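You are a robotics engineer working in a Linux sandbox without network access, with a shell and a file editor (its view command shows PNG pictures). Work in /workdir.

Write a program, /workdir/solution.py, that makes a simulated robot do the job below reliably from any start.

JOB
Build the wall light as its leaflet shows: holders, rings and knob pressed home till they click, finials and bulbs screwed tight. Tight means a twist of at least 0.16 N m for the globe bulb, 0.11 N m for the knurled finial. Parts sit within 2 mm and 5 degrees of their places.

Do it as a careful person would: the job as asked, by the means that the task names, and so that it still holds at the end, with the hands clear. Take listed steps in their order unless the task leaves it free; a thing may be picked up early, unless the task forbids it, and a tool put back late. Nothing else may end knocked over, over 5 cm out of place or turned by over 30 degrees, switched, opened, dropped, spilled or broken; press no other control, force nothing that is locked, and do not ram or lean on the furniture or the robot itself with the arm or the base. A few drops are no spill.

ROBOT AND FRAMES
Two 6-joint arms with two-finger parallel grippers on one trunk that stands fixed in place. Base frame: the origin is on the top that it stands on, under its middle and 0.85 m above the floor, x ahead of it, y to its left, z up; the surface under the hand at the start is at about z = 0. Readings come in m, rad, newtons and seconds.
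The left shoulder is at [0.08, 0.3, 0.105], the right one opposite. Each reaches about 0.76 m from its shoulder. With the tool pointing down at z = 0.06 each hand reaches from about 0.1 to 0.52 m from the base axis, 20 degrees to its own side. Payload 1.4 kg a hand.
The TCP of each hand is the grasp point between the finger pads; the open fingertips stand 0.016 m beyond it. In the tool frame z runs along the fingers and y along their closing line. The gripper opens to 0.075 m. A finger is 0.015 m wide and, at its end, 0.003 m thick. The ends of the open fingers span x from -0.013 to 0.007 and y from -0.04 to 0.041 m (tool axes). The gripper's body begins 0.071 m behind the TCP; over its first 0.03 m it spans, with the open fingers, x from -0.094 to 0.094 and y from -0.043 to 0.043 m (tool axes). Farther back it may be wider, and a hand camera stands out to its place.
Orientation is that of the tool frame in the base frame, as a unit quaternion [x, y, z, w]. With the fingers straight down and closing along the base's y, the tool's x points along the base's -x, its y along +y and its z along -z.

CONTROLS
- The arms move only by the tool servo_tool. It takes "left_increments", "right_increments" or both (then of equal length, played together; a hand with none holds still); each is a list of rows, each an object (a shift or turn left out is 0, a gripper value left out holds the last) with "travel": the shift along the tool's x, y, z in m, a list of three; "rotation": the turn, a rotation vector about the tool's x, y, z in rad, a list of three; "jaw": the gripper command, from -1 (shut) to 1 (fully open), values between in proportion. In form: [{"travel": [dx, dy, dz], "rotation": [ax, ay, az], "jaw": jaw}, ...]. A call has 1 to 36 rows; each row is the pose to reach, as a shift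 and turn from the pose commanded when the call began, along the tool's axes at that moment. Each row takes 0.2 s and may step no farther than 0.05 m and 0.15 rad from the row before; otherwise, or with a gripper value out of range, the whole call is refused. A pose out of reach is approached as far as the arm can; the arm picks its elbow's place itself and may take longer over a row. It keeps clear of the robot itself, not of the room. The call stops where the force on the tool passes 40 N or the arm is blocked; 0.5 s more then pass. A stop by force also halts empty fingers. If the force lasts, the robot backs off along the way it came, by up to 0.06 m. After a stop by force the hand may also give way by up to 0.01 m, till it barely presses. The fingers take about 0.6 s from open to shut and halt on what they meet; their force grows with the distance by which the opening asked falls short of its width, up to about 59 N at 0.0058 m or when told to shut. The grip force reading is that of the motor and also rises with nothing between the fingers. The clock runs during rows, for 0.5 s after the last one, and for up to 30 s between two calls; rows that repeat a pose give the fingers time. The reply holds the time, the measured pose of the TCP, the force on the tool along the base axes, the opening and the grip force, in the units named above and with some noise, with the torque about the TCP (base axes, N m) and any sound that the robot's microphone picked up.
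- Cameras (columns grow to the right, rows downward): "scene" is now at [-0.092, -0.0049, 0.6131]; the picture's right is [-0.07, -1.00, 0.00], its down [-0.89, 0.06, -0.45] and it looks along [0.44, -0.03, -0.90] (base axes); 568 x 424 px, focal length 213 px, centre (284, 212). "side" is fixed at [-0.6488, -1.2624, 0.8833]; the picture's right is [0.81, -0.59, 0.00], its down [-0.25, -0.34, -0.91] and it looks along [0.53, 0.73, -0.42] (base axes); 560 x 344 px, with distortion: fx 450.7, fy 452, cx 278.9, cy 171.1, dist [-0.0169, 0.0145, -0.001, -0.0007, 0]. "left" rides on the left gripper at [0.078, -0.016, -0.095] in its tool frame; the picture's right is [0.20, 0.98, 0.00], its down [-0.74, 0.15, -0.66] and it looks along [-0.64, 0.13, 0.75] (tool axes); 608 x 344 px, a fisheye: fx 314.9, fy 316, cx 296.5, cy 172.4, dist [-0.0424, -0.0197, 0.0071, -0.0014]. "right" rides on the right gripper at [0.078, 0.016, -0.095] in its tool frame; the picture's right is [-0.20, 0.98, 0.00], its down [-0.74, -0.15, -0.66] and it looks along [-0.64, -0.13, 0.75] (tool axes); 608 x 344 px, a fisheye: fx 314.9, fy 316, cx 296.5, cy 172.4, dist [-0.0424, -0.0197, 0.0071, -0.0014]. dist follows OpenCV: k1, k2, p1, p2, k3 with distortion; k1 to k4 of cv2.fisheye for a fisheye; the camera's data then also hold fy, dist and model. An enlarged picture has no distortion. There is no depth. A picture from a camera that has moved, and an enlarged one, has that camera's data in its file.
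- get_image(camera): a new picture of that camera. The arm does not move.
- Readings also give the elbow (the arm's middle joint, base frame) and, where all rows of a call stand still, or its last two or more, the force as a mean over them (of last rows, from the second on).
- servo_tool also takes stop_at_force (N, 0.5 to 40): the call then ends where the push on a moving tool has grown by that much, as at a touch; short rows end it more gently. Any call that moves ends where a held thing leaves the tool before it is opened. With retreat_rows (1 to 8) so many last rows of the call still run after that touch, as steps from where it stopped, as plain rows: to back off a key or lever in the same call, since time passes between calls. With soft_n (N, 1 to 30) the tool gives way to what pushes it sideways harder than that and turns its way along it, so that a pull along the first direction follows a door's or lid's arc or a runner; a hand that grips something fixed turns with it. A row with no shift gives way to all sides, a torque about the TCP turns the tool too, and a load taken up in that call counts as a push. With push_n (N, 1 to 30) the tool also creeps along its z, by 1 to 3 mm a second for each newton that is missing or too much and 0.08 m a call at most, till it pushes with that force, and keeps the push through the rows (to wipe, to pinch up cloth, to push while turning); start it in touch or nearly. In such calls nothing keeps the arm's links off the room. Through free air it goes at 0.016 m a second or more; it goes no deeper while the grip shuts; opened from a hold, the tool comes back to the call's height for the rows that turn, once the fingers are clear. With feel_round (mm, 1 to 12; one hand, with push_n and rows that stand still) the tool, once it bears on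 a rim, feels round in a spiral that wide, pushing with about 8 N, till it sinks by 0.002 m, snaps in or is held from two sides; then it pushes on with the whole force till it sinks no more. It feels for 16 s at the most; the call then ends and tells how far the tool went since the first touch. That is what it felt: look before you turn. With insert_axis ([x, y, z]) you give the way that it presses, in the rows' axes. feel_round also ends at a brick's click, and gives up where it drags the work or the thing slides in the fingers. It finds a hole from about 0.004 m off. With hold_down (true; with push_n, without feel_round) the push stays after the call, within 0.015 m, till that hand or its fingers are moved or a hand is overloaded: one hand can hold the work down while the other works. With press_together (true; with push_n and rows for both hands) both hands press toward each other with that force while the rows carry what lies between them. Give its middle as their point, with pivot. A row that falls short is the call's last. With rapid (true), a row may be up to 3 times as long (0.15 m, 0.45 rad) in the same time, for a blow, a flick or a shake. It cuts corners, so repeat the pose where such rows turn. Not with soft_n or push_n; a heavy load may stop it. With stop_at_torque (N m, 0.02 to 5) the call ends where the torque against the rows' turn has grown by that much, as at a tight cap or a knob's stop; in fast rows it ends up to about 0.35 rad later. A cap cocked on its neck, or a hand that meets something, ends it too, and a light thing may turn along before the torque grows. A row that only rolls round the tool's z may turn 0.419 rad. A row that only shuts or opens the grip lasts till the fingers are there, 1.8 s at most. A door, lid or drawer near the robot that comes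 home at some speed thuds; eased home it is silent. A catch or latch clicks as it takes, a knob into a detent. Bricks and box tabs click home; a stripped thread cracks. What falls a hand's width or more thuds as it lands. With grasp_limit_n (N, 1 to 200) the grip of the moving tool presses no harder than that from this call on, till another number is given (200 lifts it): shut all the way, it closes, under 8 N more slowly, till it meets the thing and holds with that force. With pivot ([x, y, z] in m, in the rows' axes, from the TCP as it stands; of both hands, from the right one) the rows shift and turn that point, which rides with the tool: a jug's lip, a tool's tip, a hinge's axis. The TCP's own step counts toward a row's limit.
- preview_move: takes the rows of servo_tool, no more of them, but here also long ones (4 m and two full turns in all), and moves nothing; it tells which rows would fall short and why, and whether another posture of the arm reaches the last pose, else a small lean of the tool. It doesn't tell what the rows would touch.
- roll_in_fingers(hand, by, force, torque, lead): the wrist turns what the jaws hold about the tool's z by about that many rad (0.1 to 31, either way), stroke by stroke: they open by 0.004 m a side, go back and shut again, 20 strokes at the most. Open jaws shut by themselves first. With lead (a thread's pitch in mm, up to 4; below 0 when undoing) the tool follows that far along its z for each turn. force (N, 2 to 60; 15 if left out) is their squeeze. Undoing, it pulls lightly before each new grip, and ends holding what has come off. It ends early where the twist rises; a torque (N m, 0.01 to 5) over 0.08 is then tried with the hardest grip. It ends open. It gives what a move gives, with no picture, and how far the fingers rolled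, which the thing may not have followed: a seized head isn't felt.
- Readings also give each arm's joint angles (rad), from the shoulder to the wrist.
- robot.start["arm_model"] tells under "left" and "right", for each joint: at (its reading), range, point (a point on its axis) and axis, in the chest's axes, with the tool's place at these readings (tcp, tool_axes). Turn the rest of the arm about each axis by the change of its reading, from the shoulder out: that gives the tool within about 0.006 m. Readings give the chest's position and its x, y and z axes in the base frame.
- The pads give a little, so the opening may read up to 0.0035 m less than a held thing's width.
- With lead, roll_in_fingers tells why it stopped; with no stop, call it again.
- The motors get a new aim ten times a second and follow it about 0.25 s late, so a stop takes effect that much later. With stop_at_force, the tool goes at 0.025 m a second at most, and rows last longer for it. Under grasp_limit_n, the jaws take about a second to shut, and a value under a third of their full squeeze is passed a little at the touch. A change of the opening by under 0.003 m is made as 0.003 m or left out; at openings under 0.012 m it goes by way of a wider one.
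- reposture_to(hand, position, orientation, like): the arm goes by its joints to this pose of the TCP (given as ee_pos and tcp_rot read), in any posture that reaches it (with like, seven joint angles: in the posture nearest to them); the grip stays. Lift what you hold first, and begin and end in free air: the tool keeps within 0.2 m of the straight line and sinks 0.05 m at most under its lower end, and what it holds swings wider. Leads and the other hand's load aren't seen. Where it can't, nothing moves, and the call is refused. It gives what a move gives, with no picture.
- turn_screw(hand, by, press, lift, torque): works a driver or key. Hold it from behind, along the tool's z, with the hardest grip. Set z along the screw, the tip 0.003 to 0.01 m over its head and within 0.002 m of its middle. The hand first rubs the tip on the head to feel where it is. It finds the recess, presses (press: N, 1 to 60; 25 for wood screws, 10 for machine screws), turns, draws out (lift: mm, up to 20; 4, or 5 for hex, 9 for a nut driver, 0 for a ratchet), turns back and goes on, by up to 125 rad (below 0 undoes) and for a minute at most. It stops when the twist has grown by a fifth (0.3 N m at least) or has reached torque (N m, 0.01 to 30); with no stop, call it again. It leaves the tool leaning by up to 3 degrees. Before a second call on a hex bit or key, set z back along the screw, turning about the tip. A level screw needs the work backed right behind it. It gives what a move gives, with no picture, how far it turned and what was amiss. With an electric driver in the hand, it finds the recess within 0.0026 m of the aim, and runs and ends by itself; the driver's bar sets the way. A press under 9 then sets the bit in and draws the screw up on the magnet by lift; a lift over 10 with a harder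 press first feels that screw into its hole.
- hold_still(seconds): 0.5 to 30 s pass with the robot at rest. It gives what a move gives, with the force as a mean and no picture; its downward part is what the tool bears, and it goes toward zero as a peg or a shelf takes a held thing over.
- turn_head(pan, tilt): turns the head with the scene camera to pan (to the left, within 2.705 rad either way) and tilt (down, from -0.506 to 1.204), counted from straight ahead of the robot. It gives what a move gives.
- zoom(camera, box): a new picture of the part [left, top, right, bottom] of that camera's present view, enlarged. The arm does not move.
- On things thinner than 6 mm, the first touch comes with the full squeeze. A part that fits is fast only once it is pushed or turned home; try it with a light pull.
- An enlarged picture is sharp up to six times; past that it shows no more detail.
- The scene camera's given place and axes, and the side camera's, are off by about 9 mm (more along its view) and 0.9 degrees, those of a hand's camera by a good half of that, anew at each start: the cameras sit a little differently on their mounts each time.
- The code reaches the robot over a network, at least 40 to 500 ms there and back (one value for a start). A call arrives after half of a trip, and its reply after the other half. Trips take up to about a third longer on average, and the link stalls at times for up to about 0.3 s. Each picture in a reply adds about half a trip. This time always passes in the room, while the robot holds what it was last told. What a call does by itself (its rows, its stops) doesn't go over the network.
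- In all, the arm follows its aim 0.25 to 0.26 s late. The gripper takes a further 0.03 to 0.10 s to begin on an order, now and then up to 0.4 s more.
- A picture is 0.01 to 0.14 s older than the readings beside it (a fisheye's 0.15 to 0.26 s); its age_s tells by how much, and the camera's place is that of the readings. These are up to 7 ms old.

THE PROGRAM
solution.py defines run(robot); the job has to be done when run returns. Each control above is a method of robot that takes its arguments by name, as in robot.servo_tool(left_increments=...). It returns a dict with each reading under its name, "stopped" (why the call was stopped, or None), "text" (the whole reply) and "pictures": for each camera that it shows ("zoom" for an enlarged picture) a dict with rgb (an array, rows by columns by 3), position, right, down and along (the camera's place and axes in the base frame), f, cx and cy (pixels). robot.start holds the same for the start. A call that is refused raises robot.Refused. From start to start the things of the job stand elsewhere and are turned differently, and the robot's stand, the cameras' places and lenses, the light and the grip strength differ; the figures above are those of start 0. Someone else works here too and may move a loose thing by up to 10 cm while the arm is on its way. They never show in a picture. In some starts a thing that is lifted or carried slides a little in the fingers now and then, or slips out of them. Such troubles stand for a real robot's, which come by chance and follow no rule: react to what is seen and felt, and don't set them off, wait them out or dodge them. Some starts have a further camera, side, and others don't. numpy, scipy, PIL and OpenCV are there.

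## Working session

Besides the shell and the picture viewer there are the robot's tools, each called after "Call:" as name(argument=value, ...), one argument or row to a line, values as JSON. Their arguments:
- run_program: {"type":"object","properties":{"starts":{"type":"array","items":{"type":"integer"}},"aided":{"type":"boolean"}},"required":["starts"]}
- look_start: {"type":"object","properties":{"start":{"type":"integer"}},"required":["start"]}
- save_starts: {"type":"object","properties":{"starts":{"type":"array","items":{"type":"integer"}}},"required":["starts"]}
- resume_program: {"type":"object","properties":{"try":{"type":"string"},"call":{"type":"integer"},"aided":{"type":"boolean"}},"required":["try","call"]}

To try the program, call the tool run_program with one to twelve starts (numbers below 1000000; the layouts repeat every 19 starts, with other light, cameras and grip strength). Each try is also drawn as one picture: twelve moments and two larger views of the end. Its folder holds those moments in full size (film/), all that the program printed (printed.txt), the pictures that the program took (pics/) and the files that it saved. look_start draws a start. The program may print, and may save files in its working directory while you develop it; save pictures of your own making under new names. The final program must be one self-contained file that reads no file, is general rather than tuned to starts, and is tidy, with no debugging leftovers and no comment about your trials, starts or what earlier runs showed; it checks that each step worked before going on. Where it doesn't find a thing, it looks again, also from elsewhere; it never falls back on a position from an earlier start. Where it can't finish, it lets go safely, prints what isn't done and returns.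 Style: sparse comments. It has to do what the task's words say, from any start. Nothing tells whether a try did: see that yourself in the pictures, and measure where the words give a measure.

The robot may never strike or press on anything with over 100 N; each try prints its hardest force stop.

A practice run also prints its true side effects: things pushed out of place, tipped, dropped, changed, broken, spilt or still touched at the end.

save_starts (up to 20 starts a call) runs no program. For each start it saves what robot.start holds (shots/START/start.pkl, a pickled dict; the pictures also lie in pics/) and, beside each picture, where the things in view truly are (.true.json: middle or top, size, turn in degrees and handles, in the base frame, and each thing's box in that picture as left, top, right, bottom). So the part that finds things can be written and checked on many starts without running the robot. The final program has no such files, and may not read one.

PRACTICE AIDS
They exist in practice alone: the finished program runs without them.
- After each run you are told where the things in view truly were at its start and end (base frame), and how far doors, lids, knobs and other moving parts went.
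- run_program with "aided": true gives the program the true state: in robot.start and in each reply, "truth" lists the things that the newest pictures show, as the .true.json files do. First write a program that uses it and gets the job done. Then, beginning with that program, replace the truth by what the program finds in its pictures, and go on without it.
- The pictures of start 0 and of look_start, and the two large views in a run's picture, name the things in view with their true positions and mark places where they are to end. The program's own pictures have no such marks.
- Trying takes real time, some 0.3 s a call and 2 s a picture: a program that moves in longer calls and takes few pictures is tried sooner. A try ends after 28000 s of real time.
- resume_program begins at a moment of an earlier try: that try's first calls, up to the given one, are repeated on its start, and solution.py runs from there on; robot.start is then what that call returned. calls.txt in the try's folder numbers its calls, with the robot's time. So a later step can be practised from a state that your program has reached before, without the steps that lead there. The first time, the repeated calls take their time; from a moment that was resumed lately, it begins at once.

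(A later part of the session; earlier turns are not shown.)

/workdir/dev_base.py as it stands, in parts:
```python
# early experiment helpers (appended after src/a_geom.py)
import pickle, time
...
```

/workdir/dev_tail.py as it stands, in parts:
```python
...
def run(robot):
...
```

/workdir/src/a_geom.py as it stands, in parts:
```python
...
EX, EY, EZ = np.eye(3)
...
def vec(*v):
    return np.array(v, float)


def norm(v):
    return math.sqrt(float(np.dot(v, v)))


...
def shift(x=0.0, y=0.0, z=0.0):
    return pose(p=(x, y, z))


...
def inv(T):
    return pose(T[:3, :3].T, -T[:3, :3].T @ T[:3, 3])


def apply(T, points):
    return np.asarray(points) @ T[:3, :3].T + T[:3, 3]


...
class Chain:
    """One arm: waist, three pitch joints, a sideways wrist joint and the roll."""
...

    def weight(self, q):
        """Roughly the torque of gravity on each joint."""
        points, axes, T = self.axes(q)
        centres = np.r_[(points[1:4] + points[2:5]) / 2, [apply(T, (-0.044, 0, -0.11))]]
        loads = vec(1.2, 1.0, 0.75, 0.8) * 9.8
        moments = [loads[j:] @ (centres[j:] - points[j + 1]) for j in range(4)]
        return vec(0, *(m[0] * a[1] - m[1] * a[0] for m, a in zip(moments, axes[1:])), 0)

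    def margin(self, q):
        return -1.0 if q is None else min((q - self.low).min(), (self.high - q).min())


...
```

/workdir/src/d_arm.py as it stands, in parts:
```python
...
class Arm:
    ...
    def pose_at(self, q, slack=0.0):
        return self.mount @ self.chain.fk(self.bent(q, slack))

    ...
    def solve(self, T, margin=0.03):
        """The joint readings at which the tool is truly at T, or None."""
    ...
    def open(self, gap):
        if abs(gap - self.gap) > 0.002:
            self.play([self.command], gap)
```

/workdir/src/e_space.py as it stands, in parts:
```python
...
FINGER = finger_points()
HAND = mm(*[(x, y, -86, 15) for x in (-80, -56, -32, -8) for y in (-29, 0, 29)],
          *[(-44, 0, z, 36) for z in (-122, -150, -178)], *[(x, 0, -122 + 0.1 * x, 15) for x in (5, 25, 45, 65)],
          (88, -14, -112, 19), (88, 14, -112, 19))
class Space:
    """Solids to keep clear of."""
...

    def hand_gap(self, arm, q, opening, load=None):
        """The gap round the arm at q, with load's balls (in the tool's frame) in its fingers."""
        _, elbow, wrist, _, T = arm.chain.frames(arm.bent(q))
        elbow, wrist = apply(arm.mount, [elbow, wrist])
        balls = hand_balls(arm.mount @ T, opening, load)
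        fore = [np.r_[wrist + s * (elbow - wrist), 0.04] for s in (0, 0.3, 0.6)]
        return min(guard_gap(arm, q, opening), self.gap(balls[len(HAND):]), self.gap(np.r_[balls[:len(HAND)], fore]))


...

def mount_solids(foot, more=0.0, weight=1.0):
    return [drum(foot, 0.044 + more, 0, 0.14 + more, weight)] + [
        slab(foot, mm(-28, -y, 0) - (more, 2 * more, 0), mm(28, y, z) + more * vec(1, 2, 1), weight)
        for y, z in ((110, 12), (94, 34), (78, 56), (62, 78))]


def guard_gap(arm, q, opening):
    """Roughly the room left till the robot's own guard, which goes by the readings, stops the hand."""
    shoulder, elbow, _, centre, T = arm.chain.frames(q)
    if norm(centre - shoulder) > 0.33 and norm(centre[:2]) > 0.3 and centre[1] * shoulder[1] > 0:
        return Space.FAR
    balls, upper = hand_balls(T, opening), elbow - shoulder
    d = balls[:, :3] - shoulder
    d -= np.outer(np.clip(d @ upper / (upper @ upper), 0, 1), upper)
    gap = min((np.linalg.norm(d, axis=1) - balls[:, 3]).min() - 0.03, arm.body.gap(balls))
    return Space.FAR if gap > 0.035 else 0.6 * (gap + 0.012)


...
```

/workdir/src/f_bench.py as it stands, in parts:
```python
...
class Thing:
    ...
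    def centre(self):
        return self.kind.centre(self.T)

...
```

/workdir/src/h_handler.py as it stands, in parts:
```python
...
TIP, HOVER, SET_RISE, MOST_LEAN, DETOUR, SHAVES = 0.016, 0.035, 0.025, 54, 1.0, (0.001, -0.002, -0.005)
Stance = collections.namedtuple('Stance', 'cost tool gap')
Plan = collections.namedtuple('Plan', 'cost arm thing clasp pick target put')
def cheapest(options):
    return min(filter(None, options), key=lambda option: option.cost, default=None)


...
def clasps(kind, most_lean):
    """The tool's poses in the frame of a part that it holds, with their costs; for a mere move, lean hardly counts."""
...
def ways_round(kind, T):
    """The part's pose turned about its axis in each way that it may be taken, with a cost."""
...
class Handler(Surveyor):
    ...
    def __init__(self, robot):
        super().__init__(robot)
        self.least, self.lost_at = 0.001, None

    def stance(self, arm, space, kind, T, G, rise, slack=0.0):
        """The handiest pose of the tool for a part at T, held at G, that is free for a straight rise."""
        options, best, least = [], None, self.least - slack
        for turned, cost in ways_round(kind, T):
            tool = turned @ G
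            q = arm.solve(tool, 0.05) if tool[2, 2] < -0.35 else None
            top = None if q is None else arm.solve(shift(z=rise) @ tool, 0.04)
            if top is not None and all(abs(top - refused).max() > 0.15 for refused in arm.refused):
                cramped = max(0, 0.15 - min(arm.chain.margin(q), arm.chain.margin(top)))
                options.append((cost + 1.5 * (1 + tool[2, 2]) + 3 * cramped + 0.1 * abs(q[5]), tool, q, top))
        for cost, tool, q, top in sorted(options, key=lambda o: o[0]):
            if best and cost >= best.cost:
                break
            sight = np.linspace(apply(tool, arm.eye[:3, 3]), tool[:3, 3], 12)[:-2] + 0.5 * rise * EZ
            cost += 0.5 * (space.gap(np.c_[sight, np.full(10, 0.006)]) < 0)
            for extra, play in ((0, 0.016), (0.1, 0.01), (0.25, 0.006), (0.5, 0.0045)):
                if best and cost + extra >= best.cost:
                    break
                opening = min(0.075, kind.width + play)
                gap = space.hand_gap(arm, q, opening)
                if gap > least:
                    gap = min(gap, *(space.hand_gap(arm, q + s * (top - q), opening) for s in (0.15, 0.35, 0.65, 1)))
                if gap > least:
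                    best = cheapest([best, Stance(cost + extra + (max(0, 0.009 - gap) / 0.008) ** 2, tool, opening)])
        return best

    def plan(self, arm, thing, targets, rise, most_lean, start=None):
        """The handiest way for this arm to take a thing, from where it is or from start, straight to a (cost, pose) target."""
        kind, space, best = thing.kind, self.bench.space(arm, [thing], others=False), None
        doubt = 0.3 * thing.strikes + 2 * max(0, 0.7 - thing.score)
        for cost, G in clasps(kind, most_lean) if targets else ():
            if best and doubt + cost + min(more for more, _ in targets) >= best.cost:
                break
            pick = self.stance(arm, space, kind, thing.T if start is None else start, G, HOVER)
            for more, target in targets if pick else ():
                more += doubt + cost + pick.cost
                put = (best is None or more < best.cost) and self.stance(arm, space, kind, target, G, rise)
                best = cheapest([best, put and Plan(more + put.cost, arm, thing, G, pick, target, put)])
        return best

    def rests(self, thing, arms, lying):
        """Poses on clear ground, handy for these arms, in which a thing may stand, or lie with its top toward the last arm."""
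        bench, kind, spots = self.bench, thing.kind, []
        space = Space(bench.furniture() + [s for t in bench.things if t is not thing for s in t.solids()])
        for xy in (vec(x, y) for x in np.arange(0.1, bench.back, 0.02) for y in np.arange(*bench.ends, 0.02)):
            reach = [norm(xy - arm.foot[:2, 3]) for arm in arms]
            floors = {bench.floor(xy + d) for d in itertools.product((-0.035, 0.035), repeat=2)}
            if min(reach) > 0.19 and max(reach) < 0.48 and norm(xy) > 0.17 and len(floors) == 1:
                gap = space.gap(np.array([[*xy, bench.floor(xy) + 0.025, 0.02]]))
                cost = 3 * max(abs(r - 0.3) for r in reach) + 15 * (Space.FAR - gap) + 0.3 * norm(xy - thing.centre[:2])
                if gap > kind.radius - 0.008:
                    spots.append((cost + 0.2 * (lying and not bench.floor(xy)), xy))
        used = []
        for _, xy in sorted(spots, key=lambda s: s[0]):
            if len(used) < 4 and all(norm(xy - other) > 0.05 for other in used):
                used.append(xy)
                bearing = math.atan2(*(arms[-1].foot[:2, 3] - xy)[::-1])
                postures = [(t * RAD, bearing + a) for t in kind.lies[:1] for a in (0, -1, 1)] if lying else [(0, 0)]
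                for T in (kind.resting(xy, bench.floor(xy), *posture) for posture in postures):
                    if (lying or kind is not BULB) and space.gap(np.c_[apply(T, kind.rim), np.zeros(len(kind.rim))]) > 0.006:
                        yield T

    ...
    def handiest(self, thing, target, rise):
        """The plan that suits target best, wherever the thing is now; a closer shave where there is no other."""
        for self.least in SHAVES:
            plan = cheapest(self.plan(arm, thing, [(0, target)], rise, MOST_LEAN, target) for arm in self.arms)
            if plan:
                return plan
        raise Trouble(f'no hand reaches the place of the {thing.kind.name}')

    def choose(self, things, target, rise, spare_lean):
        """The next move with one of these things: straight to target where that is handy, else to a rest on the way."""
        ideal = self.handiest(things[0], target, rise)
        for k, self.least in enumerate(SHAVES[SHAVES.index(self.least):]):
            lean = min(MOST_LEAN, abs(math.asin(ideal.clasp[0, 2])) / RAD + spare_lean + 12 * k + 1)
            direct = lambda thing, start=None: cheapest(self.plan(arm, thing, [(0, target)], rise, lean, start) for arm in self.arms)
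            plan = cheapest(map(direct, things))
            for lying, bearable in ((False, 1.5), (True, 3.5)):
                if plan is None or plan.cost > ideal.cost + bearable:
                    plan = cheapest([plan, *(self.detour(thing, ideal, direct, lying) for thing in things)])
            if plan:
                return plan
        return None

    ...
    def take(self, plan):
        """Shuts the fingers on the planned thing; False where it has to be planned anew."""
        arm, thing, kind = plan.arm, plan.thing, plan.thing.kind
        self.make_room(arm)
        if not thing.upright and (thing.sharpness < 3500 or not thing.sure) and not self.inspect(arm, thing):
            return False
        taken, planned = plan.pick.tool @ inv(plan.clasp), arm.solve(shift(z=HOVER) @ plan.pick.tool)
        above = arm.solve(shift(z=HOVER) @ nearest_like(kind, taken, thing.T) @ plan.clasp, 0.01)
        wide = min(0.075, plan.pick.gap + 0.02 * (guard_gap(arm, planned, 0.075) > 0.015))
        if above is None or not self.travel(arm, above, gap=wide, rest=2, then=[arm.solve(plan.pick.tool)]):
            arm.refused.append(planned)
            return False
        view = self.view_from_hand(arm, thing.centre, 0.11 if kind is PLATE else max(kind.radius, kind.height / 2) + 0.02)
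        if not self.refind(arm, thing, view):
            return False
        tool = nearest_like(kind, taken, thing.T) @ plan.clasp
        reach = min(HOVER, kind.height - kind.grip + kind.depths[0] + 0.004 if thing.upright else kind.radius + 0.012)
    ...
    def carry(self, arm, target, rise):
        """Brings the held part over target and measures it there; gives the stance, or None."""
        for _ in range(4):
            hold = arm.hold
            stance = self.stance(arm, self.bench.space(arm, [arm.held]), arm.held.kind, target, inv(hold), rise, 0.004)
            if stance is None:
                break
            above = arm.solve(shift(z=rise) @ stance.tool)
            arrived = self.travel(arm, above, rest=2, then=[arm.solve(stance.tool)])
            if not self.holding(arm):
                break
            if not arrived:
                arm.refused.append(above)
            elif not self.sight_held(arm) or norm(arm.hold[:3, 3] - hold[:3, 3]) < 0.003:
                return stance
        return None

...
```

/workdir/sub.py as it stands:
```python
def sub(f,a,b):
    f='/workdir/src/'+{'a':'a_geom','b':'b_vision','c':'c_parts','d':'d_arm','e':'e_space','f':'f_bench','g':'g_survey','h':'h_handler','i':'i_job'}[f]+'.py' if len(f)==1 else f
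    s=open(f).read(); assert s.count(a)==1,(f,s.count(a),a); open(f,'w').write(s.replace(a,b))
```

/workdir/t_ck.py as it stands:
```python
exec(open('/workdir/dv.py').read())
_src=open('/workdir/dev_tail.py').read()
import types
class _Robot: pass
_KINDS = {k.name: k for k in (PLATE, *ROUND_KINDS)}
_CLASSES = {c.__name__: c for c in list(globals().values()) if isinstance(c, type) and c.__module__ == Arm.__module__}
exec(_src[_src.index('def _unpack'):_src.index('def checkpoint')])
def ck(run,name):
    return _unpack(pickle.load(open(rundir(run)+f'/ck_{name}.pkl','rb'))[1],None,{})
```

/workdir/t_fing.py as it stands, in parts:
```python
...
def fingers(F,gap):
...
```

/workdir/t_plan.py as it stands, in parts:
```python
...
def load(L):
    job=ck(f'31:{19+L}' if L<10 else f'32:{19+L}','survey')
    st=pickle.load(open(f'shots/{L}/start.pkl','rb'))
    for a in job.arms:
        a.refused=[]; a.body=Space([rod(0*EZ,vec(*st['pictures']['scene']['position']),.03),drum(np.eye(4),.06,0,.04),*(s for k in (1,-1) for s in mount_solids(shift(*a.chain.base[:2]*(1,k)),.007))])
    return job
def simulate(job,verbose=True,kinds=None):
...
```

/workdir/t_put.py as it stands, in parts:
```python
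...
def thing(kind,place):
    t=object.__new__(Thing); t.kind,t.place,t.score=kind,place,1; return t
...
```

```bash
cd /workdir && cat > t_prof.py <<'E'
exec(open('/workdir/t_plan.py').read())
import cProfile,pstats
job=load(int(sys.argv[1])); cProfile.run('print(simulate(job,kinds=sys.argv[2].split(",")))','tmp/prof')
pstats.Stats('tmp/prof').sort_stats('cumtime').print_stats(22)
E
OMP_NUM_THREADS=1 python3 t_prof.py 3 ring,bulb,finial | grep -v "^$" | cut -c1-130 | head -34; grep -A22 "model left" runs/032_start36/log.txt | grep holder | cut -c18-130;  grep -A60 "model left" runs/032_start32/log.txt | grep finial | cut -c18-130
```

```text
['fin l-48:3.6[13s] l0:0.0', 'rin l0:1.5[17s]', 'rin l0:1.6[12s]', 'bul r114:3.2[40s] l-18:1.1', 'bul r-48:4.2[20s] l-18:1.2']
Sun Jan  3 00:19:52 2027    tmp/prof
         107479749 function calls (106475966 primitive calls) in 122.042 seconds
   Ordered by: cumulative time
   List reduced from 158 to 22 due to restriction <22>
   ncalls  tottime  percall  cumtime  percall filename:lineno(function)
        1    0.000    0.000  122.050  122.050 {built-in method builtins.exec}
        1    0.000    0.000  122.050  122.050 <string>:1(<module>)
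        1    0.001    0.001  122.050  122.050 <string>:8(simulate)
       12    0.000    0.000  122.049   10.171 <string>:137(choose)
    21147    1.229    0.000  120.156    0.006 <string>:50(stance)
      262    0.080    0.000  113.567    0.433 <string>:76(plan)
   153562    2.266    0.000   93.437    0.001 <string>:63(hand_gap)
1433436/441854    0.282    0.000   85.041    0.000 {built-in method builtins.min}
17423/5230    0.022    0.000   84.963    0.016 <string>:10(cheapest)
       17    0.000    0.000   79.134    4.655 <string>:146(<genexpr>)
       10    0.001    0.000   79.134    7.913 <string>:112(detour)
      105    0.000    0.000   68.124    0.649 <string>:142(<lambda>)
      315    0.001    0.000   68.123    0.216 <string>:142(<genexpr>)
       96    0.000    0.000   53.383    0.556 <string>:114(onward)
   472122   28.928    0.000   41.701    0.000 <string>:50(gap)
   568063   10.051    0.000   33.838    0.000 <string>:128(frames)
    57450    0.141    0.000   28.099    0.000 <string>:71(<genexpr>)
   260939    4.149    0.000   27.829    0.000 <string>:179(weight)
   153562    2.094    0.000   23.624    0.000 <string>:85(guard_gap)
   260939    1.505    0.000   18.743    0.000 <string>:166(axes)
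   217816    0.807    0.000   17.815    0.000 <string>:68(solve)
     holder [144.5 286.1  13.3] axis [0.33 0.95 0.  ] score 1.00 sharp 1684 
     holder [ 89.8 521.3  15.1] axis [ 0.99  0.14 -0.01] score 0.97 sharp 1868 
     holder [ 91.8 440.5  15.3] axis [0.49 0.87 0.01] score 0.98 sharp 2138 
     finial [290.3 533.7  12. ] axis [-0.96 -0.25  0.08] score 0.87 sharp 1971 
     finial [308.9 540.   14.9] axis [0.96 0.28 0.09] score 0.40 sharp 2314 
```

```bash
cd /workdir && cat > tmp/e.py <<'E'
exec(open('sub.py').read())
s=open('src/h_handler.py').read()
a=s.index('    def stance(self'); b=s.index('    def rests(')
s=s[:a]+'''    def stance(self, arm, space, kind, T, G, rise, slack=0.0):
        """The handiest pose of the tool for a part at T, held at G, that is free for a straight rise."""
        key = arm, T.tobytes(), G.tobytes(), rise, self.least
        if key not in self.stances:
            self.stances[key] = self.best_stance(arm, space, kind, T, G, rise, self.least - slack)
        return self.stances[key]

    @staticmethod
    def best_stance(arm, space, kind, T, G, rise, least):
        options, best = [], Stance(math.inf, None, None)
        tight = lambda gap: (max(0, 0.009 - gap) / 0.008) ** 2 if gap > least else math.inf
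        for turned, cost in ways_round(kind, T):
            tool = turned @ G
            q = arm.solve(tool, 0.05) if tool[2, 2] < -0.35 else None
            top = None if q is None else arm.solve(shift(z=rise) @ tool, 0.04)
            if top is not None and all(abs(top - refused).max() > 0.15 for refused in arm.refused):
                cramped = max(0, 0.15 - min(arm.chain.margin(q), arm.chain.margin(top)))
                options.append((cost + 1.5 * (1 + tool[2, 2]) + 3 * cramped + 0.1 * abs(q[5]), tool, q, top))
        for cost, tool, q, top in sorted(options, key=lambda o: o[0]):
            if cost >= best.cost - 0.02:
                break
            sight = np.linspace(apply(tool, arm.eye[:3, 3]), tool[:3, 3], 12)[:-2] + 0.5 * rise * EZ
            cost += 0.5 * (space.gap(np.c_[sight, np.full(10, 0.006)]) < 0)
            for extra, play in ((0, 0.016), (0.1, 0.01), (0.25, 0.006), (0.5, 0.0045)):
                opening, gap = min(0.075, kind.width + play), Space.FAR
                for s in (0, 0.15, 0.35, 0.65, 1):
                    if cost + extra + tight(gap) < best.cost - 0.02:
                        gap = min(gap, space.hand_gap(arm, q + s * (top - q), opening, T=shift(z=s * rise) @ tool))
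                if cost + extra + tight(gap) < best.cost - 0.02:
                    best = Stance(cost + extra + tight(gap), tool, opening)
                if gap < least - 0.04:
                    break
        return best if best.gap else None

    def plan(self, arm, thing, targets, rise, most_lean, start=None):
        """The handiest way for this arm to take a thing, from where it is or from start, straight to a (cost, pose) target."""
        kind, space, best = thing.kind, self.bench.space(arm, [thing], others=False), None
        doubt = 0.3 * thing.strikes + 2 * max(0, 0.7 - thing.score)
        for cost, G in clasps(kind, most_lean):
            for more, target in targets:
                more += doubt + cost
                pick = (best is None or more < best.cost) and self.stance(arm, space, kind, thing.T if start is None else start, G, HOVER)
                put = pick and (best is None or more + pick.cost < best.cost) and self.stance(arm, space, kind, target, G, rise)
                best = cheapest([best, put and Plan(more + pick.cost + put.cost, arm, thing, G, pick, target, put)])
        return best

'''+s[b:]
open('src/h_handler.py','w').write(s)
sub('h','self.least, self.lost_at = 0.001, None','self.least, self.lost_at, self.stances = SHAVES[0], None, {}')
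sub('h','''        for self.least in SHAVES:
            plan = cheapest(self.plan(arm, thing, [(0, target)]''','''        self.stances = {}
        for self.least in SHAVES:
            plan = cheapest(self.plan(arm, thing, [(0, target)]''')
sub('h','''    def stance(self, arm, space, kind, T, G, rise, slack=0.0):''','''    def stance(self, arm, space, kind, T, G, rise):''')
sub('h','self.least - slack)','self.least)')
sub('h','stance = self.stance(arm, self.bench.space(arm, [arm.held]), arm.held.kind, target, inv(hold), rise, 0.004)','stance = self.best_stance(arm, self.bench.space(arm, [arm.held]), arm.held.kind, target, inv(hold), rise, self.least - 0.004)')
s=open('src/e_space.py').read()
a=s.index('    def hand_gap('); b=s.index('def mount_solids')
s=s[:a]+'''    def hand_gap(self, arm, q, opening, load=None, T=None):
        """The gap round the arm at q, where its tool is at T, with load's balls (in the tool's frame) in its fingers."""
        frames = _, elbow, wrist, _, told = arm.chain.frames(q)
        T = arm.pose_at(q) if T is None else T
        fore = apply(T @ inv(told), wrist + np.outer((0, 0.3, 0.6), elbow - wrist))
        balls = hand_balls(T, opening, load)
        return min(guard_gap(arm, frames, opening), self.gap(balls[len(HAND):]),
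                   self.gap(np.concatenate([balls[:len(HAND)], np.column_stack([fore, (0.04,) * 3])])))


def hand_balls(T, opening, load=None):
    tips = FINGER + (0, opening / 2, 0, 0)
    balls = np.concatenate([HAND, tips, tips * (1, -1, 1, 1)] + ([] if load is None else [load]))
    balls[:, :3] = apply(T, balls[:, :3])
    return balls


'''+s[b:]
open('src/e_space.py','w').write(s)
sub('e','''def guard_gap(arm, q, opening):''','def guard_gap(arm, frames, opening):')
sub('e','''    shoulder, elbow, _, centre, T = arm.chain.frames(q)
    if norm(centre - shoulder) > 0.33 and norm(centre[:2]) > 0.3 and centre[1] * shoulder[1] > 0:
        return Space.FAR
''','''    shoulder, elbow, _, _, T = frames
    x, y, _ = T[:3, 3] - 0.07 * T[:3, 2]
    if math.hypot(x - arm.chain.base[0], abs(y) - abs(arm.chain.base[1])) > 0.26 and math.hypot(x, y) > 0.22:
        return Space.FAR
''')
sub('g','guard_gap(arm, q, opening)','guard_gap(arm, arm.chain.frames(q), opening)')
sub('h','guard_gap(arm, planned, 0.075)','guard_gap(arm, arm.chain.frames(planned), 0.075)')
s=open('src/a_geom.py').read()
a=s.index('    def weight(self'); b=s.index('    def margin(')
print(s[a:b])
s=s[:a]+'''    def weight(self, q):
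        """Roughly the torque of gravity on each joint."""
        a, b, pitch = q[1], q[1] + q[2], q[1] + q[2] + q[3]
        swing, roll, up, out = self.side * (q[4] - math.pi / 2), -self.side * q[5], math.cos(pitch), math.sin(pitch)
        upper, fore, wrist = self.UPPER * math.sin(a), self.FORE * math.sin(b) - self.FORE_RISE * math.cos(b), self.WRIST * out
        hand = 0.8 * (self.TOOL - 0.11)
        fourth = hand * out * math.cos(swing) + 1.175 * wrist
        third = fourth + 2.05 * fore
        return 9.8 * vec(0, third + 3.15 * upper, third, fourth, self.side * hand * up * math.sin(swing), 0)

'''+s[b:]
open('tmp/a_new.py','w').write(s)
E
python3 tmp/e.py; python3 - <<'E'
exec(open('/workdir/dv.py').read())
st=pickle.load(open('/workdir/shots/0/start.pkl','rb')); Old=Chain
exec(open('/workdir/tmp/a_new.py').read())
rng=np.random.default_rng(0)
for n in ('left','right'):
    a=Old(st['arm_model'][n],vec(*st['chest position'])); b=Chain(st['arm_model'][n],vec(*st['chest position']))
    for k in range(2):
        q=rng.uniform(a.low,a.high); print(a.weight(q),b.weight(q))
E
```

```text
    def weight(self, q):
        """Roughly the torque of gravity on each joint."""
        points, axes, T = self.axes(q)
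        centres = np.r_[(points[1:4] + points[2:5]) / 2, [apply(T, (-0.044, 0, -0.11))]]
        loads = vec(1.2, 1.0, 0.75, 0.8) * 9.8
        moments = [loads[j:] @ (centres[j:] - points[j + 1]) for j in range(4)]
        return vec(0, *(m[0] * a[1] - m[1] * a[0] for m, a in zip(moments, axes[1:])), 0)


[ 0.     -8.474  -4.1043 -1.0478 -0.1145  0.    ] [ 0.     -8.474  -4.1043 -1.0478 -0.1145  0.    ]
[ 0.      9.2511  2.037  -0.9012 -0.2094  0.    ] [ 0.      9.2511  2.037  -0.9012 -0.2094  0.    ]
[ 0.     -5.4429  2.6082 -0.1805  0.3905  0.    ] [ 0.     -5.4429  2.6082 -0.1805  0.3905  0.    ]
[ 0.     -1.889  -1.7572 -1.0705  0.1099  0.    ] [ 0.     -1.889  -1.7572 -1.0705  0.1099  0.    ]
```

```bash
cd /workdir && wc -l src/*.py && ls
```

```text
   193 src/a_geom.py
   364 src/b_vision.py
   282 src/c_parts.py
   226 src/d_arm.py
   143 src/e_space.py
   212 src/f_bench.py
   146 src/g_survey.py
   342 src/h_handler.py
   234 src/i_job.py
  2142 total
ba.py
dev_base.py
dev_tail.py
dv.py
ex
exp.py
lg.py
mk.py
mont.py
pics
pl.sh
runs
shots
show.py
solution.py
src
start0
sub.py
t_asm.py
t_asm2.py
t_b4.py
t_b5.py
t_bd.py
t_board.py
t_board2.py
t_board3.py
t_cal.py
t_cal2.py
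t_cal3.py
t_cal4.py
t_cal5.py
t_ck.py
t_close.py
t_col.py
t_d2.py
t_dims.py
t_f.py
t_fing.py
t_fing2.py
t_grip.py
t_guard.py
t_guard2.py
t_guard3.py
t_guard4.py
t_k2.py
t_k3.py
t_kin.py
t_l.py
t_lag.py
t_map.py
t_mouth.py
t_mouth2.py
t_mouth3.py
t_near.py
t_parts.py
t_ph.py
t_plan.py
t_prof.py
t_put.py
t_put2.py
t_reach.py
t_rect.py
t_spot.py
t_spot2.py
t_tiles.py
t_tray.py
t_v.py
t_v2.py
t_x.py
t_z.py
tmp
vw.py
```

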